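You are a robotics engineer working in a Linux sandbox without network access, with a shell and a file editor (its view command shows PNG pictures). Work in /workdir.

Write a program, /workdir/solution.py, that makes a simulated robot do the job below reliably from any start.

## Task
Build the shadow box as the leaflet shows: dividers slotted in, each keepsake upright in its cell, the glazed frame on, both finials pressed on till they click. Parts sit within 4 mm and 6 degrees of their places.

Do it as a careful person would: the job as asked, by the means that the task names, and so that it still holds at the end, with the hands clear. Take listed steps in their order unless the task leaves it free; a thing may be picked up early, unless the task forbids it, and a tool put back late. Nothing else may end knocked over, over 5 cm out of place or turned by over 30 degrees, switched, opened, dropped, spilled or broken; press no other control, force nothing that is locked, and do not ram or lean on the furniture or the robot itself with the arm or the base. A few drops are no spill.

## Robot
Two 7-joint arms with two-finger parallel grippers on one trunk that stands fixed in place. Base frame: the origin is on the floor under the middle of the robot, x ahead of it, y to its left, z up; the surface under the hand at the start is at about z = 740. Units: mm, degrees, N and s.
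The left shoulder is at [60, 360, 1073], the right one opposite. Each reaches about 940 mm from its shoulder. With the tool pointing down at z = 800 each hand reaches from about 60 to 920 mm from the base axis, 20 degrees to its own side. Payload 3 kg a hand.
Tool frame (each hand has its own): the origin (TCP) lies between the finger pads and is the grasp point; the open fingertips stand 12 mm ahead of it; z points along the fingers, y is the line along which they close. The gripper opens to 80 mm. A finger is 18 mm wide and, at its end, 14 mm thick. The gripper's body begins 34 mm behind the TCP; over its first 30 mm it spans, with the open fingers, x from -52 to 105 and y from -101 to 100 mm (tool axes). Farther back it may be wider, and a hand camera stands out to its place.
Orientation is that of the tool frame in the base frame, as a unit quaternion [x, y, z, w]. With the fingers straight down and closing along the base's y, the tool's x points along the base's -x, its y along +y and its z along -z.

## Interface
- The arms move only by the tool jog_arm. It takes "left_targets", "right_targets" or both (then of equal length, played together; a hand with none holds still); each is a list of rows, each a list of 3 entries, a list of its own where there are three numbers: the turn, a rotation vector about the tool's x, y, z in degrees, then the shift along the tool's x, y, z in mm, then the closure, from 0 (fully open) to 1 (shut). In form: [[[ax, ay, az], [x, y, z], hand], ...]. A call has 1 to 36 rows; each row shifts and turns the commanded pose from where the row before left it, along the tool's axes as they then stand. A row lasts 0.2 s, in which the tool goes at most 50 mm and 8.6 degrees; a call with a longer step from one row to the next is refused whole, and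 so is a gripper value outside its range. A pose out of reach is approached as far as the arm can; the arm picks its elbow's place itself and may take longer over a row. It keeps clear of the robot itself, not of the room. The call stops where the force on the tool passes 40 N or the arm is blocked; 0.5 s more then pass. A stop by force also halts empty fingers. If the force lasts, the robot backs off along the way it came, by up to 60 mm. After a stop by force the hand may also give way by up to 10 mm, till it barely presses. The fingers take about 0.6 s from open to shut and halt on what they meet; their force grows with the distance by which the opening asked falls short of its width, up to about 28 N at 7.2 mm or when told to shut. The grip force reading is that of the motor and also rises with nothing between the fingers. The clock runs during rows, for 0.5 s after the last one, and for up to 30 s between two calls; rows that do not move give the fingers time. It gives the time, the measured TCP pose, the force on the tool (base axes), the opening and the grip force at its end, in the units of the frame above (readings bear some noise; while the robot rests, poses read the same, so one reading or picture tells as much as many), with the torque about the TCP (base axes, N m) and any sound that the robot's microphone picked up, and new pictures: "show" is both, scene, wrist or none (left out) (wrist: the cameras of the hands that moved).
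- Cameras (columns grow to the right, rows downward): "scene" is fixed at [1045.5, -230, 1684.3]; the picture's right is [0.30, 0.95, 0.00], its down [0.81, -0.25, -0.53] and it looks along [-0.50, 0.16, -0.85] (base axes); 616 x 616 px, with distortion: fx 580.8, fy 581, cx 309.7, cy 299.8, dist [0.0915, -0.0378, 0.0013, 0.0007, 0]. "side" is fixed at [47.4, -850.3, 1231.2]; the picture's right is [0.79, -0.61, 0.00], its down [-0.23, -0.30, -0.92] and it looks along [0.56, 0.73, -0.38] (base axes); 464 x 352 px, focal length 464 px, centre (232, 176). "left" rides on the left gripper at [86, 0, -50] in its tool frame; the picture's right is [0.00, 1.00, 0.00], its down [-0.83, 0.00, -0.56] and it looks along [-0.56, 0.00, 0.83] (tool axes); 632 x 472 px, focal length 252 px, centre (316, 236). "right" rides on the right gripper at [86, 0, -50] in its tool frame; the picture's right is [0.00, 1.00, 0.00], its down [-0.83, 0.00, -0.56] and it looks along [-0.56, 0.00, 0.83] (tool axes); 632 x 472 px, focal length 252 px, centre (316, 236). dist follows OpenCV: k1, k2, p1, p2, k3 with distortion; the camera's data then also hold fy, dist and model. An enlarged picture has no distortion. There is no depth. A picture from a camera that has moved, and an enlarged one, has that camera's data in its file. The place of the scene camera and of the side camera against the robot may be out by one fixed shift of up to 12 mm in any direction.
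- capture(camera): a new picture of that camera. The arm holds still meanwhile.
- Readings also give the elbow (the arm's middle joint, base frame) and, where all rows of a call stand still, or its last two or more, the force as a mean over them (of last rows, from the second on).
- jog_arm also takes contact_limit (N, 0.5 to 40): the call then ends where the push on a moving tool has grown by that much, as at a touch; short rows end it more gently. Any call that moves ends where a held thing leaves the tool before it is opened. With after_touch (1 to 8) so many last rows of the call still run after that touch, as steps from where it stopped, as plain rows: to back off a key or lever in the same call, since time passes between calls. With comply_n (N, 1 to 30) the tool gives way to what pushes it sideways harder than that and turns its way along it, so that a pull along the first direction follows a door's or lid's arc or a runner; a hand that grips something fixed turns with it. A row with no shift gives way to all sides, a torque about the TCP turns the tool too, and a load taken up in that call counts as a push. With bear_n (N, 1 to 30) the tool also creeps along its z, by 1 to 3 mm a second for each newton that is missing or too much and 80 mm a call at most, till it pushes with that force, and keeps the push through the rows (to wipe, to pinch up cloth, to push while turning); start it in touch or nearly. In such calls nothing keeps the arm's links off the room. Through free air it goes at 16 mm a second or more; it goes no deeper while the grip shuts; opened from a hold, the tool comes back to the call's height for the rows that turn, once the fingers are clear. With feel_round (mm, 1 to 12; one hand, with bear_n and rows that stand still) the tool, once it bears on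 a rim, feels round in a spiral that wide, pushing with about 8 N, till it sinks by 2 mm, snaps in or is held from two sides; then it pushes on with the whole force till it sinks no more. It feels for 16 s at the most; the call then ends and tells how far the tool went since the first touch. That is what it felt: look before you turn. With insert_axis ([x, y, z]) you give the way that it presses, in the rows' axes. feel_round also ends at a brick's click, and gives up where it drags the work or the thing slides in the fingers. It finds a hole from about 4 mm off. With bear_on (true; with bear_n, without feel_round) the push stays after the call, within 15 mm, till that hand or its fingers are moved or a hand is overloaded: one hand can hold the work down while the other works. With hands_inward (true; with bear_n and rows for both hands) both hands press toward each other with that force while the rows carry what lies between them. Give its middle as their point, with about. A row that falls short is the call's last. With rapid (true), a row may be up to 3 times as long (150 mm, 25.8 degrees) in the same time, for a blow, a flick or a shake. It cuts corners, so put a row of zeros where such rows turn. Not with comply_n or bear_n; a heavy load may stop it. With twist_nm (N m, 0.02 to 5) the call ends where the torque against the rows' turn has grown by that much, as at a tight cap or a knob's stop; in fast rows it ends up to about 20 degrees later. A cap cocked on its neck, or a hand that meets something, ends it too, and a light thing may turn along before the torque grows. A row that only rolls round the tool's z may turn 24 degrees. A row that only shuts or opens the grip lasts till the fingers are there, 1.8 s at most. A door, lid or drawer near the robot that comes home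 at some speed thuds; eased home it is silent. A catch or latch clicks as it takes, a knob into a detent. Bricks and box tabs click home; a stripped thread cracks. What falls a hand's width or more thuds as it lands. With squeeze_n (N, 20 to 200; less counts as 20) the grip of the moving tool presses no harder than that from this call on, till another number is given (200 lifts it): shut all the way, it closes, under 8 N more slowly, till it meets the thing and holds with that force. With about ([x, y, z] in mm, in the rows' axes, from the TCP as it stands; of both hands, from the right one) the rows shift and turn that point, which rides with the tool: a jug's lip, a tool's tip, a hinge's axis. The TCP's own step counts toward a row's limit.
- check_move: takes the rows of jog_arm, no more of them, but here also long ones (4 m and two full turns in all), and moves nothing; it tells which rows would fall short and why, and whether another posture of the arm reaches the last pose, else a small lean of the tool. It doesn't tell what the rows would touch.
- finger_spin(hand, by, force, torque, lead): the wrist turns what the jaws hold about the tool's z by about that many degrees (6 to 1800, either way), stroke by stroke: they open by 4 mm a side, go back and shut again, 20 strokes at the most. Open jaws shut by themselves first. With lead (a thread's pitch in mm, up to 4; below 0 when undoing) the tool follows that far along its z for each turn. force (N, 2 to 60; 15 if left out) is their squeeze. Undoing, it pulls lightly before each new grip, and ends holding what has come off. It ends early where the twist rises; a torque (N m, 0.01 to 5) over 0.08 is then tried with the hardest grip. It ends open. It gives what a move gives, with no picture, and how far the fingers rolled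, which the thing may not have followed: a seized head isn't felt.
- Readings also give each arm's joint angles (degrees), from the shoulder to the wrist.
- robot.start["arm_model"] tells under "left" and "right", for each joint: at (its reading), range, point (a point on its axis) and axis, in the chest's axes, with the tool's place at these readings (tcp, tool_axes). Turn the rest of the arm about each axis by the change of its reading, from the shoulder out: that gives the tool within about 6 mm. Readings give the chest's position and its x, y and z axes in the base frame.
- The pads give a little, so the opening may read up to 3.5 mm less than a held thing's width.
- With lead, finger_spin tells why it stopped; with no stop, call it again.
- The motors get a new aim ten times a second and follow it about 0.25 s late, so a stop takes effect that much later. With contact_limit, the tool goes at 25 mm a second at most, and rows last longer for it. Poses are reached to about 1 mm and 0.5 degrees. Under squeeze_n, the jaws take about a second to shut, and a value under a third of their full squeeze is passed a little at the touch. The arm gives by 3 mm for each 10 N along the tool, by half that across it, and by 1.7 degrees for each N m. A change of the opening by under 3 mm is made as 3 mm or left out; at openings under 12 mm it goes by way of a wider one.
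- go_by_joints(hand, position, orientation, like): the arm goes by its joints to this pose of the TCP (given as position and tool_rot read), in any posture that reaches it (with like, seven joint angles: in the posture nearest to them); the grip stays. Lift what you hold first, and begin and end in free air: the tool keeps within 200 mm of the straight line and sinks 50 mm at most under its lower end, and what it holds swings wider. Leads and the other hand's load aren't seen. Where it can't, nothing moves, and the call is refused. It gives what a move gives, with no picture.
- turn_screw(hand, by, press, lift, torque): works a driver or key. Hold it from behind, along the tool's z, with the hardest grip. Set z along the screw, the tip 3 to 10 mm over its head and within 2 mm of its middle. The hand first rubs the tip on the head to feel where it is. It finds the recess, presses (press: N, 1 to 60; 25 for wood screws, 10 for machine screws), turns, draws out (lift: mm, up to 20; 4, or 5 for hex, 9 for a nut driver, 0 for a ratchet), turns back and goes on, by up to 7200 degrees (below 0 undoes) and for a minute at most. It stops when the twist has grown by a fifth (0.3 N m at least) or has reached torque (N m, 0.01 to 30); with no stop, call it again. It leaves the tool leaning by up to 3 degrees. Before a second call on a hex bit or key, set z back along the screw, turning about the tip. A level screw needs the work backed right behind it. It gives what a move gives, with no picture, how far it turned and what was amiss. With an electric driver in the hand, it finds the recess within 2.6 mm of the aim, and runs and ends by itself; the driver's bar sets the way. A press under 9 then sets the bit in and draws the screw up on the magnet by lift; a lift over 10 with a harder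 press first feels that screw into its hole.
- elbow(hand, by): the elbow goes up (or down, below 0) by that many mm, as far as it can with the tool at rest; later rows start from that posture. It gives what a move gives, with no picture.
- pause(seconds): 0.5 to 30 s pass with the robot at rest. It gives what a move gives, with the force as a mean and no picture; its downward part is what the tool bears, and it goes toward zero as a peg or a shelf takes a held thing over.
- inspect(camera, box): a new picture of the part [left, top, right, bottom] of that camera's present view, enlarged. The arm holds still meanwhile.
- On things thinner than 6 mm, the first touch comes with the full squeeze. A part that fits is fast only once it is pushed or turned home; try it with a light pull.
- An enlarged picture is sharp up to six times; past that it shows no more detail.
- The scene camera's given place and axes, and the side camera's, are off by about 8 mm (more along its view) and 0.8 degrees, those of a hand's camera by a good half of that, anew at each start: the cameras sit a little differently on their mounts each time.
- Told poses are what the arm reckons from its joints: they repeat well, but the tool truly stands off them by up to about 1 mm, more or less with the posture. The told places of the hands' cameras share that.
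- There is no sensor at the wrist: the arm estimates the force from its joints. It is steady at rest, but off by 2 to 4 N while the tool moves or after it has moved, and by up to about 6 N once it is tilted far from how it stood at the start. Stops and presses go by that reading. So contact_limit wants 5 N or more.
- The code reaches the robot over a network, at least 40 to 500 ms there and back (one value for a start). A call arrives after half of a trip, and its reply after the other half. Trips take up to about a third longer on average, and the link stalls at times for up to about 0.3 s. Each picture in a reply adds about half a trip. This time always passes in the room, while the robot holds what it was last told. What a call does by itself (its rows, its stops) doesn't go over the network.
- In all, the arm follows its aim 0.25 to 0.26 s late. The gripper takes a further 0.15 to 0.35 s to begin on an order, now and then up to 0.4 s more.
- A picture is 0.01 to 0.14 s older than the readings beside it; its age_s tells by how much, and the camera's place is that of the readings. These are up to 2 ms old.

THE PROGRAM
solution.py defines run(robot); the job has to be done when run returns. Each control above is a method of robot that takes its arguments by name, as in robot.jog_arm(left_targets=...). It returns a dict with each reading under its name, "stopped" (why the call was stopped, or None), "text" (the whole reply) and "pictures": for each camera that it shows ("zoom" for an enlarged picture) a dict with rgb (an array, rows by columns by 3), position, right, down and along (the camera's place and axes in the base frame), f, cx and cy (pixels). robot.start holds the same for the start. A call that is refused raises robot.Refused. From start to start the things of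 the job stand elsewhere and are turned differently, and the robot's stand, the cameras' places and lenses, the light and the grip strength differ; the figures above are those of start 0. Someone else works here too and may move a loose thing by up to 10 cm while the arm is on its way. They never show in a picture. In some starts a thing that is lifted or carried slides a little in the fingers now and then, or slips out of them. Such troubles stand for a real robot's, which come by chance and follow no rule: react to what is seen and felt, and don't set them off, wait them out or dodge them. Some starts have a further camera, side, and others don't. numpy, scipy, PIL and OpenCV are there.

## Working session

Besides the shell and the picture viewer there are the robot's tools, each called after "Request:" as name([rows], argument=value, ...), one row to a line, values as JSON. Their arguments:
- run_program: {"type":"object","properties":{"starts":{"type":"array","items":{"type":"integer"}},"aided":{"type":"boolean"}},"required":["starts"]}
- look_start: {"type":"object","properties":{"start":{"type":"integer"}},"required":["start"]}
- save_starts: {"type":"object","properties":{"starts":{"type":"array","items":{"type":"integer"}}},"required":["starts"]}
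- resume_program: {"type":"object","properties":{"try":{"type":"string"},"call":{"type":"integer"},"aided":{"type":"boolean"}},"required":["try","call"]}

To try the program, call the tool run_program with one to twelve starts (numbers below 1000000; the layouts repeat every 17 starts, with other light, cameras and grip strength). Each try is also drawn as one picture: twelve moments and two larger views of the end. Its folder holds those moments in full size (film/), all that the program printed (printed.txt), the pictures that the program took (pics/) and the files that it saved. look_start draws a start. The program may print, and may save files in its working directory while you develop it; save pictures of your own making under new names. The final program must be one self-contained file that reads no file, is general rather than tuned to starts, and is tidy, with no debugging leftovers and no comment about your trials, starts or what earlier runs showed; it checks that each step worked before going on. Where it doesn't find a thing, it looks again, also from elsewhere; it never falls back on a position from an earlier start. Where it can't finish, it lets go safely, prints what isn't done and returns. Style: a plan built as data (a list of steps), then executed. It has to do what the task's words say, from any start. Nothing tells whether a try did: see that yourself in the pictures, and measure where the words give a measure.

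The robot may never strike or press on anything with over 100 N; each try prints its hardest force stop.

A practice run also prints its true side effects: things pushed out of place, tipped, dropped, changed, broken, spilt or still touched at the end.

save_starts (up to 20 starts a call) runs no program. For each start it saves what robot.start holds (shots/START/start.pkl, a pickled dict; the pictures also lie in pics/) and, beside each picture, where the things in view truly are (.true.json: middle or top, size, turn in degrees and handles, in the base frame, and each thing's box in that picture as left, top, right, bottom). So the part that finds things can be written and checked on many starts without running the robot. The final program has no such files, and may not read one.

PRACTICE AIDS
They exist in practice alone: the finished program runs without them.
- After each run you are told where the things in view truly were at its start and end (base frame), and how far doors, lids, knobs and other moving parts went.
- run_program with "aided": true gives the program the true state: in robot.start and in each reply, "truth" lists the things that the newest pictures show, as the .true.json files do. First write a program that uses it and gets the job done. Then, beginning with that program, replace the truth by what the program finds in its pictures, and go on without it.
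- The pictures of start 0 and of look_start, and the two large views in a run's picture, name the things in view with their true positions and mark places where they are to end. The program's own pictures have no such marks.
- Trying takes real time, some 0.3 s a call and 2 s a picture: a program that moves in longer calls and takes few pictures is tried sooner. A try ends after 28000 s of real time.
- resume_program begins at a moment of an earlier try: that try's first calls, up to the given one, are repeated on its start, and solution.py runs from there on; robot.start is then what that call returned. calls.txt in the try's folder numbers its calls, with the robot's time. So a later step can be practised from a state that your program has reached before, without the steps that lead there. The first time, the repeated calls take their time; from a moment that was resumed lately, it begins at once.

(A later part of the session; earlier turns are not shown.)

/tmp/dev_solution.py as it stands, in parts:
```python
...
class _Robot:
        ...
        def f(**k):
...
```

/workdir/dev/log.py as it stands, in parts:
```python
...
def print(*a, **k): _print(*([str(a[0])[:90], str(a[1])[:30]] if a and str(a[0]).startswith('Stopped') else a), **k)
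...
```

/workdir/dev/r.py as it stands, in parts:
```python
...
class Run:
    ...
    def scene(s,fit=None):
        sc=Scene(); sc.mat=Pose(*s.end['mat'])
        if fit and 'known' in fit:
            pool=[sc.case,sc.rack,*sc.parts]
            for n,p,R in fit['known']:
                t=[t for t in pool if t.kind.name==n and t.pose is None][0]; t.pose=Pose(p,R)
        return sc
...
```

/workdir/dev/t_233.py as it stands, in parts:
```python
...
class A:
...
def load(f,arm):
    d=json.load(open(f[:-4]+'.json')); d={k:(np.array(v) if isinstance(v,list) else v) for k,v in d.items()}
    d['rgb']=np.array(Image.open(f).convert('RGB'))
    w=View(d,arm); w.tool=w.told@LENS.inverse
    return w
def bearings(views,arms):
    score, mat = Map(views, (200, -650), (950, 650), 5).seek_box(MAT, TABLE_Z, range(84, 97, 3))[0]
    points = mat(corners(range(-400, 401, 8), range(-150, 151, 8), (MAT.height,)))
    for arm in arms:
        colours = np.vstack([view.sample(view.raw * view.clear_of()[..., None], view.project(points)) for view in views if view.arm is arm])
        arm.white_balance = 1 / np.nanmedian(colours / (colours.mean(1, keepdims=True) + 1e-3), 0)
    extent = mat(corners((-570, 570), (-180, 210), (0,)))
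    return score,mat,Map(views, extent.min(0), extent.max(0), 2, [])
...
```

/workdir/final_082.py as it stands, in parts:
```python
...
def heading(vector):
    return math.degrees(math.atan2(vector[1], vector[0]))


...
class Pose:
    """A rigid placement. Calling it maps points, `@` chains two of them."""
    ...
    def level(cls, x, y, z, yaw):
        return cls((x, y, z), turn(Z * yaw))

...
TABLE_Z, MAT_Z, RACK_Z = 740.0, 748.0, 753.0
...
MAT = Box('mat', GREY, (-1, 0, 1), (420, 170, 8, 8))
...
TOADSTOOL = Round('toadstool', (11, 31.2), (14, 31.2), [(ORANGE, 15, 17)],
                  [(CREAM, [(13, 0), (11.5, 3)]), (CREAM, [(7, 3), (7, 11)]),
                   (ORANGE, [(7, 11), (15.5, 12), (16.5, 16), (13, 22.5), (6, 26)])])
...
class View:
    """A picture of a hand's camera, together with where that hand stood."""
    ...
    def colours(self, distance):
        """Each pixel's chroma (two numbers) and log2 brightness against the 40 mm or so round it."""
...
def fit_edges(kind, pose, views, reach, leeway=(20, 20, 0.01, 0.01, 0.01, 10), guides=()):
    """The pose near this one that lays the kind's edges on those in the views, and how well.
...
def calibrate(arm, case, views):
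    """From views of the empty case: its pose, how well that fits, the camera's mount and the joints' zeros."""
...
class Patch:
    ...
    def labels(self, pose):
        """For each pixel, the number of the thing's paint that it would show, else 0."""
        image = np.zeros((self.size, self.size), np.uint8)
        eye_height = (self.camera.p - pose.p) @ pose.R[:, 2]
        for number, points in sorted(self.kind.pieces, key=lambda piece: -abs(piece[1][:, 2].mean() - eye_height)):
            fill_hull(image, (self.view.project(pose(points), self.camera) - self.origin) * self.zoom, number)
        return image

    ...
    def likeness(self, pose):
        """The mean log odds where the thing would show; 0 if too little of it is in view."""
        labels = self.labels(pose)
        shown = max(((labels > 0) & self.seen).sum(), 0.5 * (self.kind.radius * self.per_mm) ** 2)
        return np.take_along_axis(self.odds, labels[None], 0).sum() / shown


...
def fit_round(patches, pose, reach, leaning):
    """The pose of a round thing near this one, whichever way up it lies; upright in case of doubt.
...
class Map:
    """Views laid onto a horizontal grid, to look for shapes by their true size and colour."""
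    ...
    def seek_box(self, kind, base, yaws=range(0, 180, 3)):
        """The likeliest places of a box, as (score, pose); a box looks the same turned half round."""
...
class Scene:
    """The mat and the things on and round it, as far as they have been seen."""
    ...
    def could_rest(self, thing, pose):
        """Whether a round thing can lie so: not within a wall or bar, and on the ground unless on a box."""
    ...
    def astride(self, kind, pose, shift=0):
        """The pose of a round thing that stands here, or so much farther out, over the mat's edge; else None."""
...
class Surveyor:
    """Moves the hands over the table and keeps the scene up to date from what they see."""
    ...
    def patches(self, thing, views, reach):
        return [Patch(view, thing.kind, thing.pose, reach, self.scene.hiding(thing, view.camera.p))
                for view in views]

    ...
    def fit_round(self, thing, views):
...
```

View /workdir/runs/082_start259/film.png

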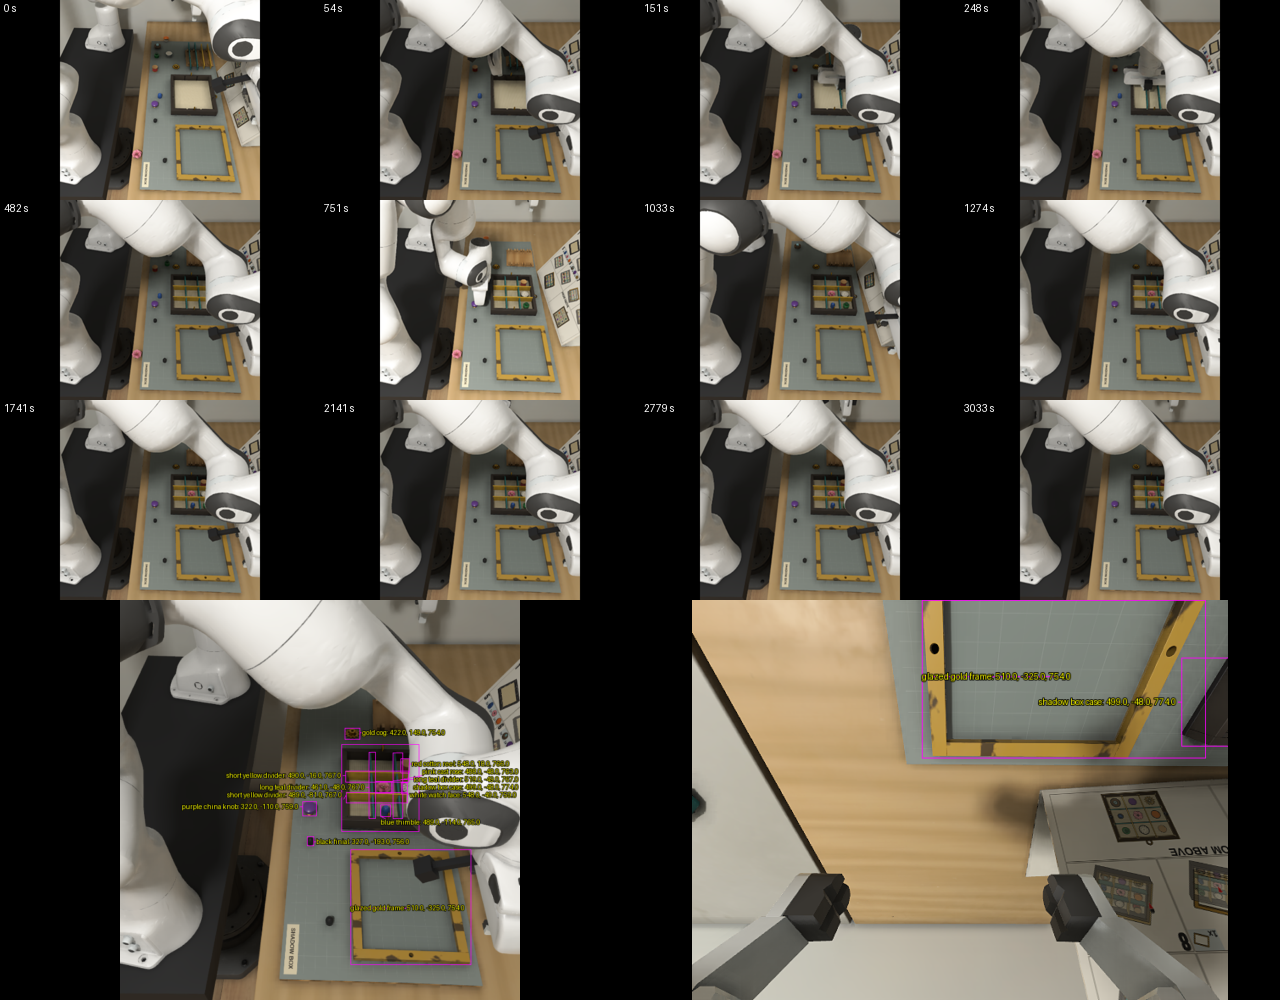

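View /workdir/runs/082_start264/film.png

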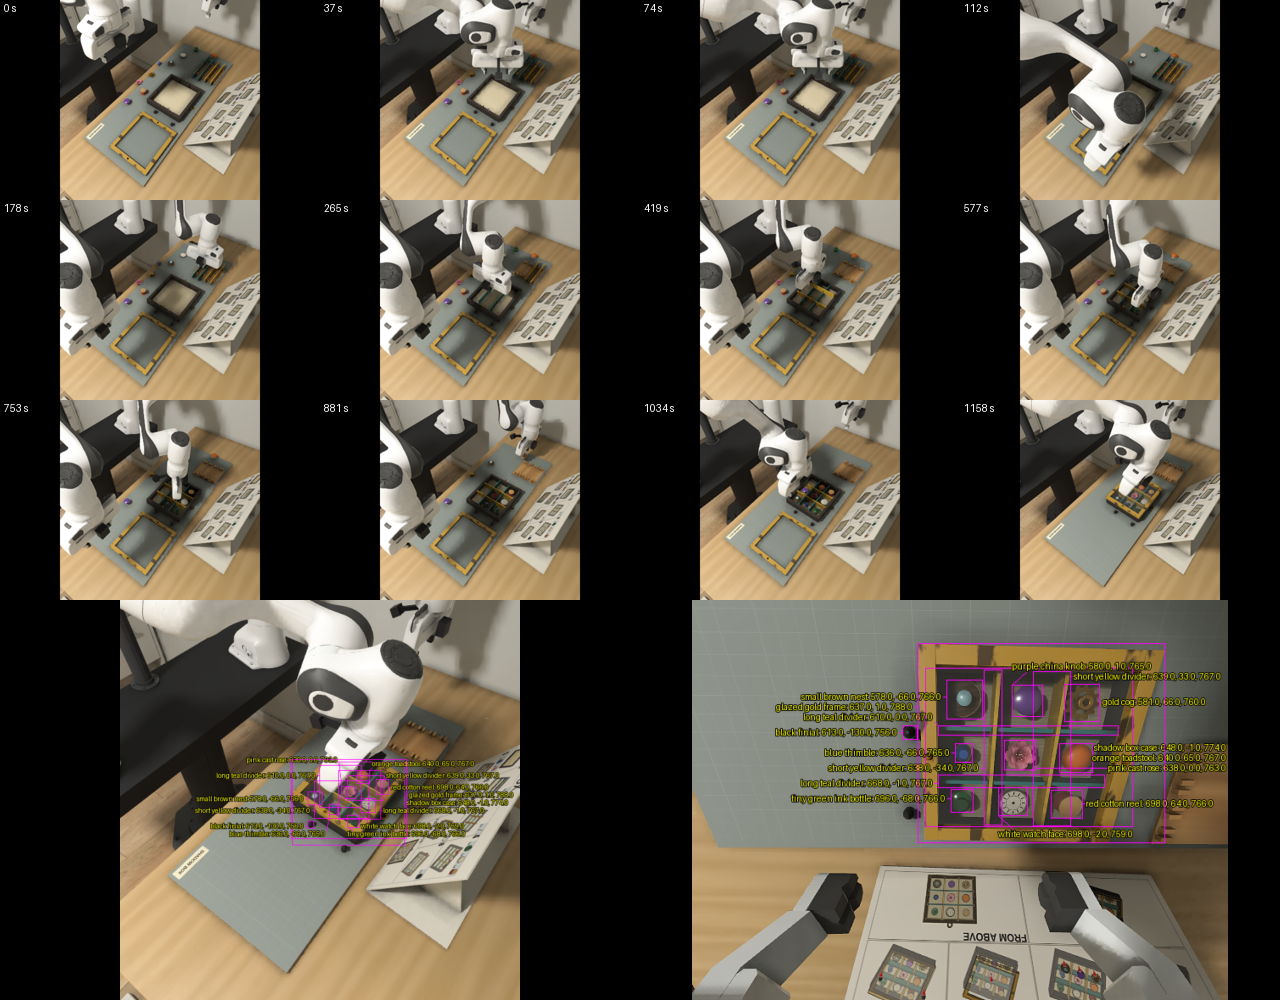

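```bash
cd /workdir; cat dev/mont.py; cat runs/082_start259/pics/$(ls runs/082_start259/pics | grep left.json | tail -1); echo; ls runs/082_start259/pics | grep png | sort -n | tr '\n' ' ' | cut -c1-200; ls runs/082_start259/pics | grep png | sort -n | tail -70 | tr '\n' ' '; sed -n 140,175p src/p7_scene.py
```

```text
import sys,cv2,numpy as np
# usage: mont.py out cols width [flip] files...
out,cols,w=sys.argv[1],int(sys.argv[2]),int(sys.argv[3]); fs=sys.argv[4:]
flip=fs[0]=='flip'
if flip: fs=fs[1:]
ims=[]
for f in fs:
    i=cv2.imread(f)
    if flip: i=i[::-1,::-1].copy()
    h=int(round(w*i.shape[0]/i.shape[1])); i=cv2.resize(i,(w,h),interpolation=cv2.INTER_AREA)
    cv2.putText(i,'/'.join(f.split('/')[-2:])[-34:-4],(3,12),0,0.4,(0,255,255),1); ims.append(i)
H=max(i.shape[0] for i in ims)
ims=[np.pad(i,((0,H-i.shape[0]),(0,0),(0,0))) for i in ims]
while len(ims)%cols: ims.append(ims[0]*0)
cv2.imwrite(out,np.vstack([np.hstack(ims[k:k+cols]) for k in range(0,len(ims),cols)]))
{"position": [366.9, 93.4, 1017.6], "right": [0.0026, 1.0, 0.0031], "down": [0.9421, -0.0035, 0.3354], "along": [0.3354, 0.0021, -0.9421], "f": 252.0, "cx": 316.0, "cy": 236.0, "age_s": 0.039}
000_left.png 000_right.png 000_scene.png 000_side.png 003_left.png 006_left.png 011_right.png 013_right.png 016_zoom.png 018_zoom.png 021_zoom.png 023_zoom.png 026_zoom.png 033_zoom.png 035_zoom.png 0
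1970_zoom.png 1972_zoom.png 1974_zoom.png 1979_left.png 1981_left.png 1984_zoom.png 1986_zoom.png 1988_zoom.png 1992_right.png 1995_right.png 1998_right.png 2001_right.png 2006_left.png 2009_left.png 2012_left.png 2015_left.png 2021_zoom.png 2023_zoom.png 2025_zoom.png 2029_right.png 2032_right.png 2035_right.png 2038_right.png 2043_left.png 2046_left.png 2049_left.png 2052_left.png 2057_right.png 2060_right.png 2063_right.png 2066_right.png 2071_left.png 2074_left.png 2081_zoom.png 2083_zoom.png 2088_zoom.png 2090_zoom.png 2092_zoom.png 2097_left.png 2099_left.png 2102_zoom.png 2104_zoom.png 2106_zoom.png 2110_right.png 2113_right.png 2116_right.png 2119_right.png 2125_left.png 2128_left.png 2131_left.png 2134_left.png 2139_zoom.png 2141_zoom.png 2143_zoom.png 2147_right.png 2151_right.png 2154_right.png 2157_right.png 2162_left.png 2165_left.png 2168_left.png 2171_left.png 2177_right.png 2181_right.png 2184_right.png 2187_right.png 2192_left.png 2195_left.png 2198_left.png 2201_left.png         """The pose of a round thing that stands here, or so much farther out, over the mat's edge; else None."""
        spot = self.mat.inverse(pose.p)
        beyond = np.abs(spot[:2]) - MAT.half
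        if not 0.5 < beyond.max() + shift < kind.foot - 1:
            return None
        outward = self.mat.R[:, beyond.argmax()] * np.sign(spot[beyond.argmax()])
        sine = MAT.height / (1.08 * (beyond.max() + shift) + kind.foot)
        axis = outward * sine + Z * math.sqrt(1 - sine ** 2)
        foot = pose.at_height(TABLE_Z + kind.foot * sine).p + outward * shift
        return kind.lying(foot + axis * kind.height / 2, axis)

    def room(self, tool, opening, obstacles):
        """How far the hand stays from the obstacles, the table, the leaflet and the table's ends."""
        outline = tool(hand_outline(opening))
        left, near, up = self.mat.inverse(outline).T
        leaflet = np.where(np.abs(left) < 250, MAT.half[1] + 8 + 0.55 * up + near, np.inf)
        least = min((outline[:, 2] - self.ground(outline)).min(), leaflet.min(), 580 - np.abs(left).max())
        if least < 0:
            return least
        points = tool.inverse(obstacles)
        close = (np.abs(points) < (17, 70, 20)).all(1) | (points[:, 2] < -20)
        return min(least, hand_distance(opening, points[close]))

    def free_spots(self, thing, near):
        """A few roomy spots on the mat, the nearer to a point the better; the thing's own comes last."""
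        grid = corners(range(-340, 341, 20), range(-90, 131, 20), (MAT.height,))
        spots = self.mat(grid)
        gaps = np.array([np.linalg.norm(self.obstacles(thing)[:, :2] - spot[:2], axis=1).min() for spot in spots])
        for other in self.known(thing):
            if other.kind.solids:
                gaps[(np.abs(other.pose.inverse(spots)[:, :2]) < other.kind.half).all(1)] = 0
        roomy = gaps > np.linalg.norm(thing.kind.points[:, :2], axis=1).max() + 16
        merit = np.where(roomy, np.minimum(gaps, 70) - 0.2 * np.linalg.norm(spots - near, axis=1), -np.inf)
        merit[np.linalg.norm(spots - thing.middle, axis=1) < 50] -= 100
        chosen = []
        while len(chosen) < 6 and np.isfinite(merit.max()):
```

```bash
cd /workdir/runs/082_start259/pics; python ../../../dev/mont.py /tmp/m.png 5 316 $(for n in 1970_zoom 1972_zoom 1974_zoom 1979_left 1981_left 1984_zoom 1986_zoom 1988_zoom 2006_left 2009_left 2021_zoom 2023_zoom 2025_zoom 2088_zoom 2090_zoom 2092_zoom 2102_zoom 2104_zoom 2139_zoom 2141_zoom; do echo $n.png; done); cd /workdir; cat dev/lv.py dev/t_233.py | head -80
```

```text
"""load logged views"""
import sys, glob, pickle, os
ARGS=sys.argv[1:]
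sys.argv=[sys.argv[0],'x','/tmp/new.py']
sys.path.insert(0,'/workdir/dev')
from t_233 import *
from multiprocessing import Pool
np.set_printoptions(suppress=True,precision=2,linewidth=220)
st=pickle.load(open('/workdir/shots/233/start.pkl','rb'))
A.joint_axes=Arm.joint_axes
class Run:
    def __init__(s,name,recal=True):
        s.D=D=pickle.load(open(f'/workdir/runs/{name}/log.pkl','rb')); s.recs={r['n']:r for r in D['views'] if r['n']>0}
        s.arms={h:A(h) for h in ('left','right')}
        for h,a in s.arms.items():
            e=D['end']['arms'][h]; a.model=st['arm_model'][h]; a.mount=Pose(*e[:2]); a.white_balance=e[2]; a.zeros=e[3] if len(e)>3 else np.zeros(7)
            if len(e)==3 and recal:
                own=[s.view(r['n']) for r in [r for r in s.recs.values() if r['hand']==h and r['pic']['f']>260][:5]]
                _,q,a.mount,a.zeros=calibrate(a,Pose(*D['states'][0][1]['things'][0][0]),own)
    def view(s,n):
        rec=s.recs[n]; arm=s.arms[rec['hand']]
        p=dict(rec['pic']); p['rgb']=cv2.imdecode(p['png'],1)
        arm.measured=Pose(*rec['tool']); arm.opening=rec['opening']
        arm.joints=[j for j in s.D['joints'] if j[0]<=rec['n']][-1][2+(arm.name=='right')][3]
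        v=View(p,arm); v.load=rec['load']; v.n=n; v.truth=rec['truth']
        return v
def overlay(views,kind,pose,name,span=1.2):
    ims=[]
    for w in views:
        im=cv2.resize(w.raw,None,fx=1.5,fy=1.5).clip(0,255).astype(np.uint8).copy()
        f=EdgePoints(w,kind,pose,span); e=f.errors(pose)
        for a,b,_ in box_edges(kind,pose.inverse(w.camera.p)):
            pa,pb=(w.project(pose(np.array([a,b])))+0.5)*1.5-0.5
            cv2.line(im,tuple((pa*16).astype(int)),tuple((pb*16).astype(int)),(0,200,255),1,cv2.LINE_AA,4)
        for p,er in zip(f.pixels,e):
            cv2.circle(im,tuple((((p+0.5)*1.5-0.5)*16).astype(int)),24,(0,255,0) if abs(er)<0.6 else (255,0,0),-1,cv2.LINE_AA,4)
        ims.append(im)
    Image.fromarray(np.hstack(ims)).save(name)
import sys, json, glob, types
sys.path.insert(0,'/workdir')
import numpy as np
from PIL import Image
import importlib.util
spec=importlib.util.spec_from_file_location('S', sys.argv[2] if len(sys.argv)>2 else '/workdir/solution.py'); S=importlib.util.module_from_spec(spec); sys.modules['S']=S; spec.loader.exec_module(S)
from S import *
Rl=np.stack([(0,1,0),(-0.83,0,-0.56),(-0.56,0,0.83)],1).astype(float); u,_,v=np.linalg.svd(Rl)
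LENS=Pose((86,0,-50),u@v)
class A:
    def __init__(s,name): s.name=name; s.mount=Pose(); s.white_balance=np.ones(3,np.float32); s.opening=80; s.measured=Pose()
    def load_hulls(s): return []
def load(f,arm):
    d=json.load(open(f[:-4]+'.json')); d={k:(np.array(v) if isinstance(v,list) else v) for k,v in d.items()}
    d['rgb']=np.array(Image.open(f).convert('RGB'))
    w=View(d,arm); w.tool=w.told@LENS.inverse
    return w
def bearings(views,arms):
    score, mat = Map(views, (200, -650), (950, 650), 5).seek_box(MAT, TABLE_Z, range(84, 97, 3))[0]
    points = mat(corners(range(-400, 401, 8), range(-150, 151, 8), (MAT.height,)))
    for arm in arms:
        colours = np.vstack([view.sample(view.raw * view.clear_of()[..., None], view.project(points)) for view in views if view.arm is arm])
        arm.white_balance = 1 / np.nanmedian(colours / (colours.mean(1, keepdims=True) + 1e-3), 0)
    extent = mat(corners((-570, 570), (-180, 210), (0,)))
    return score,mat,Map(views, extent.min(0), extent.max(0), 2, [])
if __name__=='__main__':
    fs=[f for f in sorted(glob.glob(f'runs/{sys.argv[1]}/pics/*.png')) if not f.split('/')[-1].startswith('000')]
    for r in range(3):
        g=fs[9*r:9*r+9]
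        L,R=A('left'),A('right')
        views=[load(f,L if 'left' in f else R) for f in g[:4]]
        score,mat,chart=bearings(views,[L,R])
        print('mat',round(score,2),mat.p.round(),round(mat.yaw), L.white_balance,R.white_balance)
        c=chart.seek_box(CASE,MAT_Z)
        print([(round(float(s),2),p.p.round(),round(p.yaw)) for s,p in c])
        lay=chart.layers(CASE.paint,MAT_Z+CASE.height)
        Image.fromarray((np.nan_to_num(np.vstack(list(lay)),nan=0.3)*255).astype(np.uint8)).save(f'/tmp/lay{r}.png')
        own=[load(f,R) for f in g[4:]]
        for guess in [c[0][1]@Pose.level(0,0,0,y) for y in (0,90)]+[Pose.level(489.5,0,MAT_Z,-90)]:
            case,q,m=calibrate(R,guess,own)
            print('  ',guess.p.round(),round(guess.yaw),'->',case.p.round(1),round(case.yaw,1),round(q,2),m.p.round(1))
```

View /tmp/m.png

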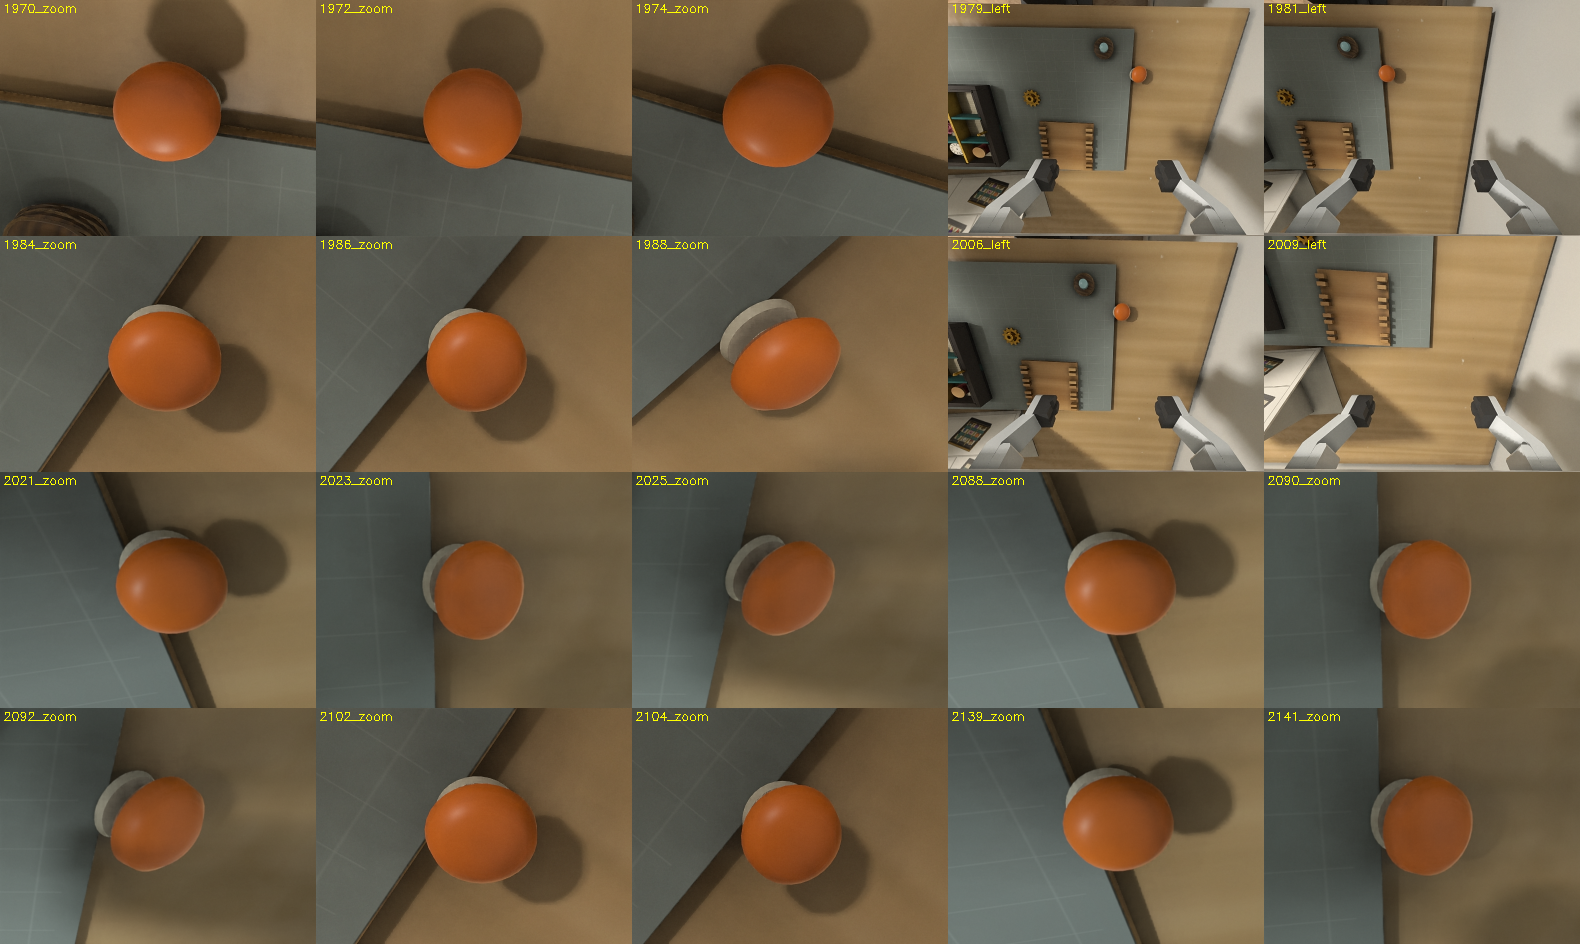

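```bash
cd /workdir; cat > dev/t_259.py <<'E'
import sys
SRC=sys.argv[1] if len(sys.argv)>1 else '/workdir/final_082.py'
sys.argv=[sys.argv[0],'x',SRC]
sys.path.insert(0,'/workdir/dev')
from t_233 import *
np.set_printoptions(suppress=True,precision=2,linewidth=220)
A.joint_axes=lambda s: np.zeros((7,3)); A.zeros=np.zeros(7)
D='/workdir/runs/082_start259/pics/'
fs=sorted((f for f in glob.glob(D+'*.png') if not f.split('/')[-1].startswith('000')),key=lambda f:int(f.split('/')[-1].split('_')[0]))
L,R=A('left'),A('right')
views=[load(f,L if 'left' in f else R) for f in fs[:4]]
score,mat,chart=bearings(views,[L,R])
case=Pose.level(490.5,-50,MAT_Z,-90)
for arm,g in ((R,fs[4:9]),(L,fs[9:14])):
    case,q,arm.mount,arm.zeros=calibrate(arm,case,[load(f,arm) for f in g]); print(q,case.p,arm.mount.p,arm.white_balance)
mat=fit_edges(MAT,mat,views,14)[0]; print(mat.p,mat.yaw)
s=Surveyor.__new__(Surveyor); s.scene=Scene(); s.scene.mat=mat; s.scene.case.pose=case
t=[p for p in s.scene.parts if p.kind is TOADSTOOL][0]
if __name__=='__main__':
  for ns in ((1970,1972,1974),(1984,1986,1988),(2021,2023,2025),(2088,2090,2092)):
    vs=[load(D+f'{n}_zoom.png',L) for n in ns]
    t.pose=Pose((368,383,740))
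    ps=s.patches(t,vs,12)
    p=fit_round(ps,t.pose,12,lambda near: filter(None,(s.scene.astride(TOADSTOOL,near,sh) for sh in range(-16,17,2))))
    print(ns,p(TOADSTOOL.middle),round(p.tilt),np.array([q.likeness(p) for q in ps]),s.scene.could_rest(t,p),p(TOADSTOOL.points)[:,2].min())
    for q in ps:
        c=q.colours[q.labels(p)==3]; m=np.median(c,0); print('    hue',round(heading(m),1),'chroma',np.hypot(*m[:2]).round(2),'light',m[2].round(2))
    for a in (False,True):
        t.astray=a; r=s.fit_round(t,vs); print('   ',a,r and (r(TOADSTOOL.middle),r.tilt))
E
python dev/t_259.py
```

```text
0.8649959579628133 [490.59 -49.58 748.03] [ 4.44  3.   15.08] [1.05 0.96 1.  ]
0.9093799682034976 [490.79 -49.4  748.04] [-0.51 -0.84 -2.31] [0.96 0.96 1.09]
[456.14 -10.48 740.  ] 89.98812367052682
(1970, 1972, 1974) [368.8  383.36 757.1 ] 22 [2.79 2.83 2.83] False 740.2647713642514
    hue 20.8 chroma 0.71 light 0.61
    hue 21.2 chroma 0.72 light 0.52
    hue 21.1 chroma 0.72 light 0.54
    False None
    True None
(1984, 1986, 1988) [368.49 383.81 757.53] 23 [2.84 2.84 2.66] False 740.5321200294683
    hue 21.5 chroma 0.73 light 0.49
    hue 21.6 chroma 0.73 light 0.45
    hue 21.5 chroma 0.72 light 0.37
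    False None
    True None
(2021, 2023, 2025) [356.11 375.86 767.25] 2 [2.18 2.38 2.55] False 753.7546904337521
    hue 22.0 chroma 0.67 light 0.29
    hue 21.3 chroma 0.65 light 0.43
    hue 20.8 chroma 0.63 light 0.41
    False None
    True None
(2088, 2090, 2092) [357.58 374.81 763.31] 17 [2.21 2.82 2.13] True 747.1428166759064
    hue 22.1 chroma 0.68 light 0.26
    hue 21.5 chroma 0.66 light 0.42
    hue 21.1 chroma 0.65 light 0.49
    False (array([357.58, 374.81, 763.31]), 16.634982819314942)
    True (array([357.58, 374.81, 763.31]), 16.634982819314942)
```

```bash
cd /workdir; python dev/mont.py /tmp/m.png 2 632 runs/082_start259/pics/{003_left,006_left,011_right,013_right}.png; for d in runs/*; do n=$(ls $d/pics 2>/dev/null | grep -c png); [ $n -gt 25 ] && echo -n "${d#runs/} "; done; echo; head -5 truth_all.txt | cut -c1-300; ls shots | tr '\n' ' '
```

```text
077_start255 077_start256 078_start300 078_start301 078_start302 078_start303 078_start304 078_start306 078_start307 078_start308 079_start309 079_start310 079_start311 079_start312 079_start313 079_start314 079_start315 079_start316 080_start308 080_start313 080_start314 080_start315 081_start300 081_start301 081_start302 082_start257 082_start258 082_start259 082_start260 082_start261 082_start262 082_start263 082_start264 082_start265 082_start266 082_start267 082_start268 
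== start 0 [628.8, 279.5, 995.9] [619.3, -308.2, 1024.3] [-0.001, 1.0, 0.0, 0.0] [-0.1, -0.0, 1072.9] [1.0, 0.0004, 0.0] ['scene', 'right', 'left', 'side'] [1045.5 -230.  1684.3]
    black finial             [565.0, -189.0, 756.0] [15.0, 15.0, 17.0] 158.0 0 [748.0, 765.0] {}
    blue thimble             [466.0, 247.0, 759.0] [21.0, 21.0, 22.0] 77.0 0 [748.0, 770.0] {}
    glazed gold frame        [601.0, -415.0, 754.0] [222.0, 198.0, 12.0] 90.0 0 [748.0, 760.0] {}
    gold cog                 [421.0, -127.0, 751.0] [37.0, 37.0, 12.0] 123.0 15 [738.0, 763.0] {}
0 1 10 11 12 13 14 15 16 2 233 3 4 5 6 7 8 9 
```

View /tmp/m.png

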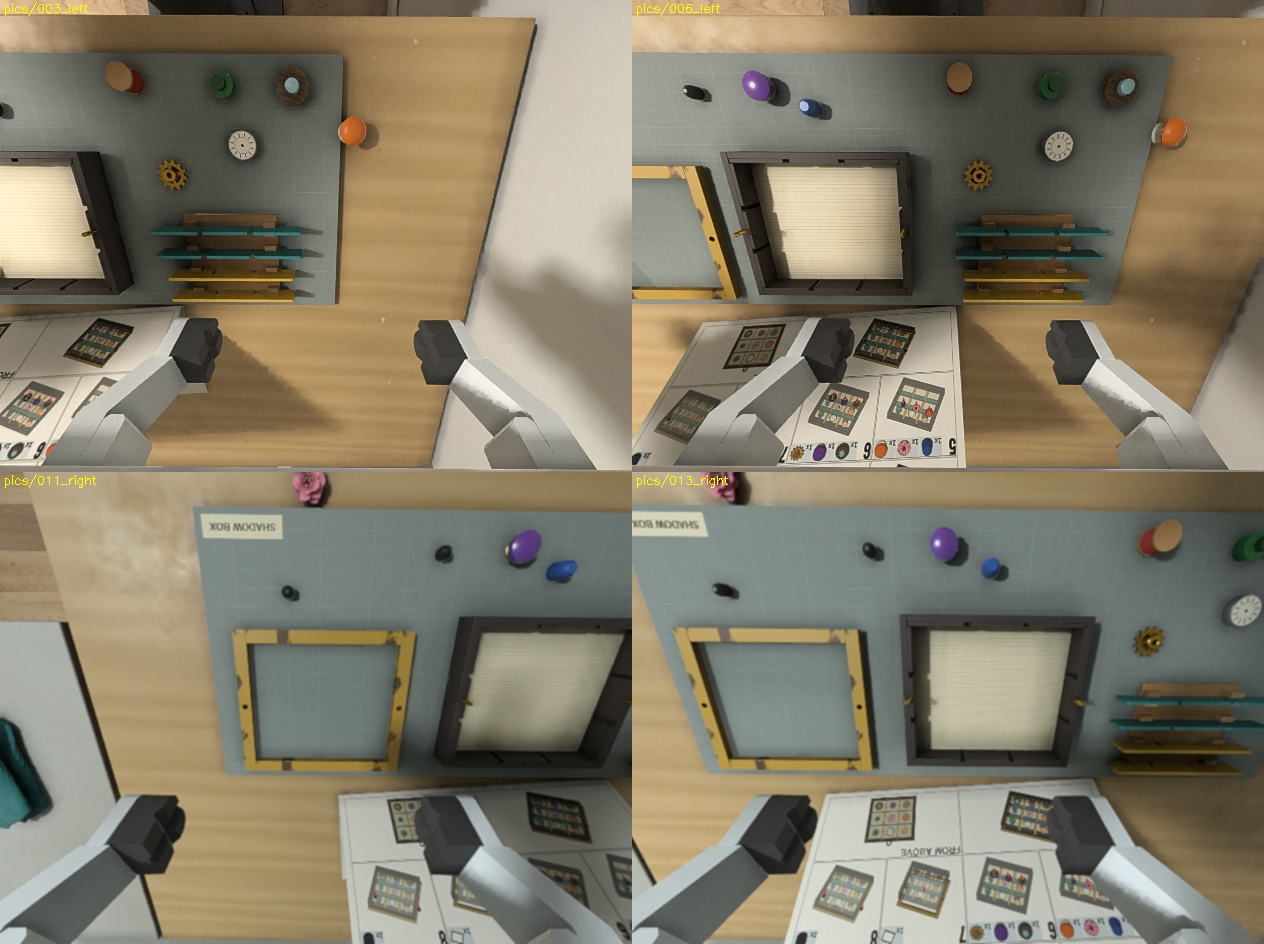

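```bash
cd /workdir; cat > dev/t_mat.py <<'E'
import sys,os,pickle
sys.argv=[sys.argv[0],'x','/workdir/final_082.py']
sys.path.insert(0,'/workdir/dev')
from t_233 import *
from multiprocessing import Pool
np.set_printoptions(suppress=True,precision=1,linewidth=220)
A.joint_axes=lambda s: np.zeros((7,3)); A.zeros=np.zeros(7)
def first_views(d):
    L,R=A('left'),A('right')
    fs=sorted((f for f in glob.glob(d+'/pics/*.png') if not f.split('/')[-1].startswith('000')),key=lambda f:int(f.split('/')[-1].split('_')[0]))
    if len(fs)>14 and 'left' in fs[0] and 'right' in fs[3]: return [load(f,L if 'left' in f else R) for f in fs[:4]],L,R
    if os.path.exists(d+'/log.pkl'):
        recs=[r for r in pickle.load(open(d+'/log.pkl','rb'))['views'] if r['n']>0][:4]
        if [r['hand'] for r in recs]!=['left','left','right','right'] or recs[3]['n']>25: return None
        vs=[]
        for r in recs:
            arm=L if r['hand']=='left' else R; p=dict(r['pic']); p['rgb']=cv2.imdecode(p['png'],1); arm.measured=Pose(*r['tool']); vs.append(View(p,arm))
        return vs,L,R
def truth(n):
    for f in glob.glob(f'/workdir/shots/{n%17}/**/*.true.json',recursive=True):
        T=json.load(open(f)); T=T if isinstance(T,list) else T.get('things',T)
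        ds=[t for t in T if 'divider' in t['name']]
        if len(ds)==4: return np.mean([t['centre'] for t in ds],0)[:2]-(89,270)
def one(d):
    r=first_views(d)
    if not r: return
    views,L,R=r; n=int(d.split('start')[-1]); T=truth(n)
    if T is None: return
    score,mat,chart=bearings(views,[L,R])
    s2,m2=Map(views, (200, -650), (950, 650), 5).seek_box(MAT, TABLE_Z, range(84, 97, 3))[0]
    f14=fit_edges(MAT,mat,views,14); f36=fit_edges(MAT,mat,views,36)
    return f"{d[-13:]} {score:.2f} seek {mat.p[:2]-T} again {s2:.2f} {m2.p[:2]-T} f14 {f14[0].p[:2]-T} {f14[1]:.2f} f36 {f36[0].p[:2]-T} {f36[1]:.2f}"
if __name__=='__main__':
    ds={int(d.split('start')[-1]):d for d in sorted(glob.glob('/workdir/runs/*_start*')) if d.split('start')[-1].isdigit() and (os.path.exists(d+'/log.pkl') or len(glob.glob(d+'/pics/*.png'))>20)}
    print(len(ds))
    with Pool(2) as p:
        for l in p.imap(one,list(ds.values())):
            if l: print(l,flush=True)
E
timeout 560 python dev/t_mat.py
```

```text
57multiprocessing.pool.RemoteTraceback: 
"""
Traceback (most recent call last):
  File "/workdir/dev/t_mat.py", line 25, in one
    r=first_views(d)
  File "/workdir/dev/t_mat.py", line 13, in first_views
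    recs=[r for r in pickle.load(open(d+'/log.pkl','rb'))['views'] if r['n']>0][:4]
                     ~~~~~~~~~~~~~~~~~~~~~~~~~~~~~~~~~~~~^^^^^^^^^
KeyError: 'views'
"""

The above exception was the direct cause of the following exception:

Traceback (most recent call last):
  File "/workdir/dev/t_mat.py", line 37, in <module>
    for l in p.imap(one,list(ds.values())):
             ~~~~~~^^^^^^^^^^^^^^^^^^^^^^^
KeyError: 'views'
```

```bash
cd /workdir; sed -i "s/pickle.load(open(d+'\/log.pkl','rb'))\['views'\]/pickle.load(open(d+'\/log.pkl','rb')).get('views',[])/" dev/t_mat.py; OMP_NUM_THREADS=1 timeout 560 python dev/t_mat.py
```

```text
57
/019_start107 0.66 seek [-1. -5.] again 0.70 [-1. -5.] f14 [-0.4 -6.3] 0.27 f36 [-0.4  0.6] 0.34
/019_start108 0.62 seek [-6. -5.] again 0.63 [-1. -5.] f14 [-5.5 -4.3] 0.29 f36 [-5.5 -4.3] 0.30
/019_start109 0.60 seek [4. 5.] again 0.56 [4. 5.] f14 [-0.6  6.7] 0.26 f36 [-0.6  6.7] 0.27
/019_start110 0.57 seek [-1. 10.] again 0.59 [-1. 10.] f14 [0.3 6.5] 0.40 f36 [0.4 6.5] 0.40
/019_start111 0.58 seek [-1.  0.] again 0.62 [-6.  0.] f14 [0.8 4.3] 0.14 f36 [-4.1  3.1] 0.18
/077_start255 0.63 seek [-1.  0.] again 0.63 [4. 0.] f14 [ 2.3 -3.1] 0.25 f36 [ 2.3 -3.1] 0.25
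/077_start256 0.60 seek [-16.   5.] again 0.60 [-16.   5.] f14 [-7.4  3.4] 0.27 f36 [-1.8  3.3] 0.40
/081_start300 0.68 seek [-6.  5.] again 0.69 [-6.  5.] f14 [-4.   2.3] 0.35 f36 [-4.   2.4] 0.35
/081_start301 0.70 seek [4. 5.] again 0.70 [4. 5.] f14 [1.  5.3] 0.16 f36 [1.  5.3] 0.16
/081_start302 0.64 seek [-1.  0.] again 0.68 [-1.  0.] f14 [-1.6  1. ] 0.29 f36 [-1.6  1. ] 0.29
/078_start303 0.63 seek [-1.  0.] again 0.67 [-1.  0.] f14 [1.2 0.7] 0.11 f36 [1.3 0.7] 0.12
/078_start304 0.62 seek [-1. 10.] again 0.65 [-1. 10.] f14 [2.7 3.3] 0.16 f36 [2.7 3.3] 0.16
/078_start306 0.66 seek [-1.  5.] again 0.68 [-1.  0.] f14 [0.  6.2] 0.30 f36 [ 0.  -1.1] 0.22
/078_start307 0.54 seek [-6.  0.] again 0.64 [-6.  0.] f14 [-1.8 -1.5] 0.24 f36 [-1.9 -1.5] 0.24
/080_start308 0.57 seek [-11.   0.] again 0.56 [-11.   0.] f14 [-7.8  1.4] 0.28 f36 [-4.6  2. ] 0.15
/079_start309 0.62 seek [-1. 10.] again 0.65 [-1. 10.] f14 [-2.3  7.3] 0.20 f36 [-2.3  7.4] 0.20
/079_start310 0.65 seek [-1.  5.] again 0.67 [-1.  5.] f14 [3.7 0.9] 0.28 f36 [3.7 0.9] 0.28
/079_start311 0.68 seek [-1.  0.] again 0.73 [-1.  0.] f14 [-2. -0.] 0.18 f36 [-2. -0.] 0.18
/079_start312 0.66 seek [-1. -5.] again 0.69 [-1. -5.] f14 [-1.3 -4.1] 0.40 f36 [-1.3 -4.1] 0.40
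/080_start313 0.64 seek [4. 0.] again 0.65 [4. 0.] f14 [3.4 1.7] 0.35 f36 [3.4 1.7] 0.35
/080_start314 0.64 seek [-1.  0.] again 0.67 [-1.  0.] f14 [-0.6 -1.1] 0.26 f36 [-0.7 -1.2] 0.26
/080_start315 0.61 seek [ -6. -10.] again 0.67 [ -6. -10.] f14 [ 0.9 -8.5] 0.18 f36 [1.  0.6] 0.27
/079_start316 0.58 seek [-6. -5.] again 0.56 [-6. -5.] f14 [-4.8 -6.3] 0.21 f36 [-5.   4.4] 0.14
/082_start257 0.58 seek [-1.  0.] again 0.60 [4. 0.] f14 [-0.4 -0.3] 0.18 f36 [-0.4 -0.2] 0.18
/082_start258 0.64 seek [-6. -5.] again 0.66 [-6. -5.] f14 [-2.6  1.4] 0.18 f36 [-2.2  1. ] 0.17
/082_start259 0.51 seek [-6. 35.] again 0.54 [-6. 35.] f14 [ 0.6 38. ] 0.27 f36 [ 0.3 20.6] 0.25
/082_start260 0.66 seek [-1.  0.] again 0.69 [-1.  0.] f14 [-0.6 -0.2] 0.24 f36 [-0.6 -0.2] 0.23
/082_start261 0.65 seek [-1.  0.] again 0.68 [-1.  0.] f14 [-0.2 -1. ] 0.40 f36 [-0.2 -1. ] 0.41
/082_start262 0.61 seek [-1.  0.] again 0.63 [-1.  0.] f14 [-0.8 -0.4] 0.19 f36 [-0.8 -0.4] 0.19
/082_start263 0.59 seek [-1.  0.] again 0.60 [-1.  0.] f14 [ 2.6 -3.7] 0.32 f36 [2.6 1.3] 0.23
/082_start264 0.44 seek [-11.  40.] again 0.49 [-11.  40.] f14 [-3.  40.3] 0.21 f36 [-3.  26.3] 0.18
/082_start265 0.65 seek [-1.  5.] again 0.68 [-1.  5.] f14 [-0.6  4.7] 0.31 f36 [-0.6 -2.8] 0.27
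/082_start266 0.66 seek [-6.  0.] again 0.68 [-6.  0.] f14 [-4. -1.] 0.19 f36 [-4. -1.] 0.19
/082_start267 0.62 seek [4. 5.] again 0.69 [4. 0.] f14 [2.7 2.7] 0.19 f36 [2.7 2.7] 0.19
/082_start268 0.66 seek [-1. -5.] again 0.68 [-1. -5.] f14 [ 5.2 -8.4] 0.26 f36 [ 5.2 -8.4] 0.26
```

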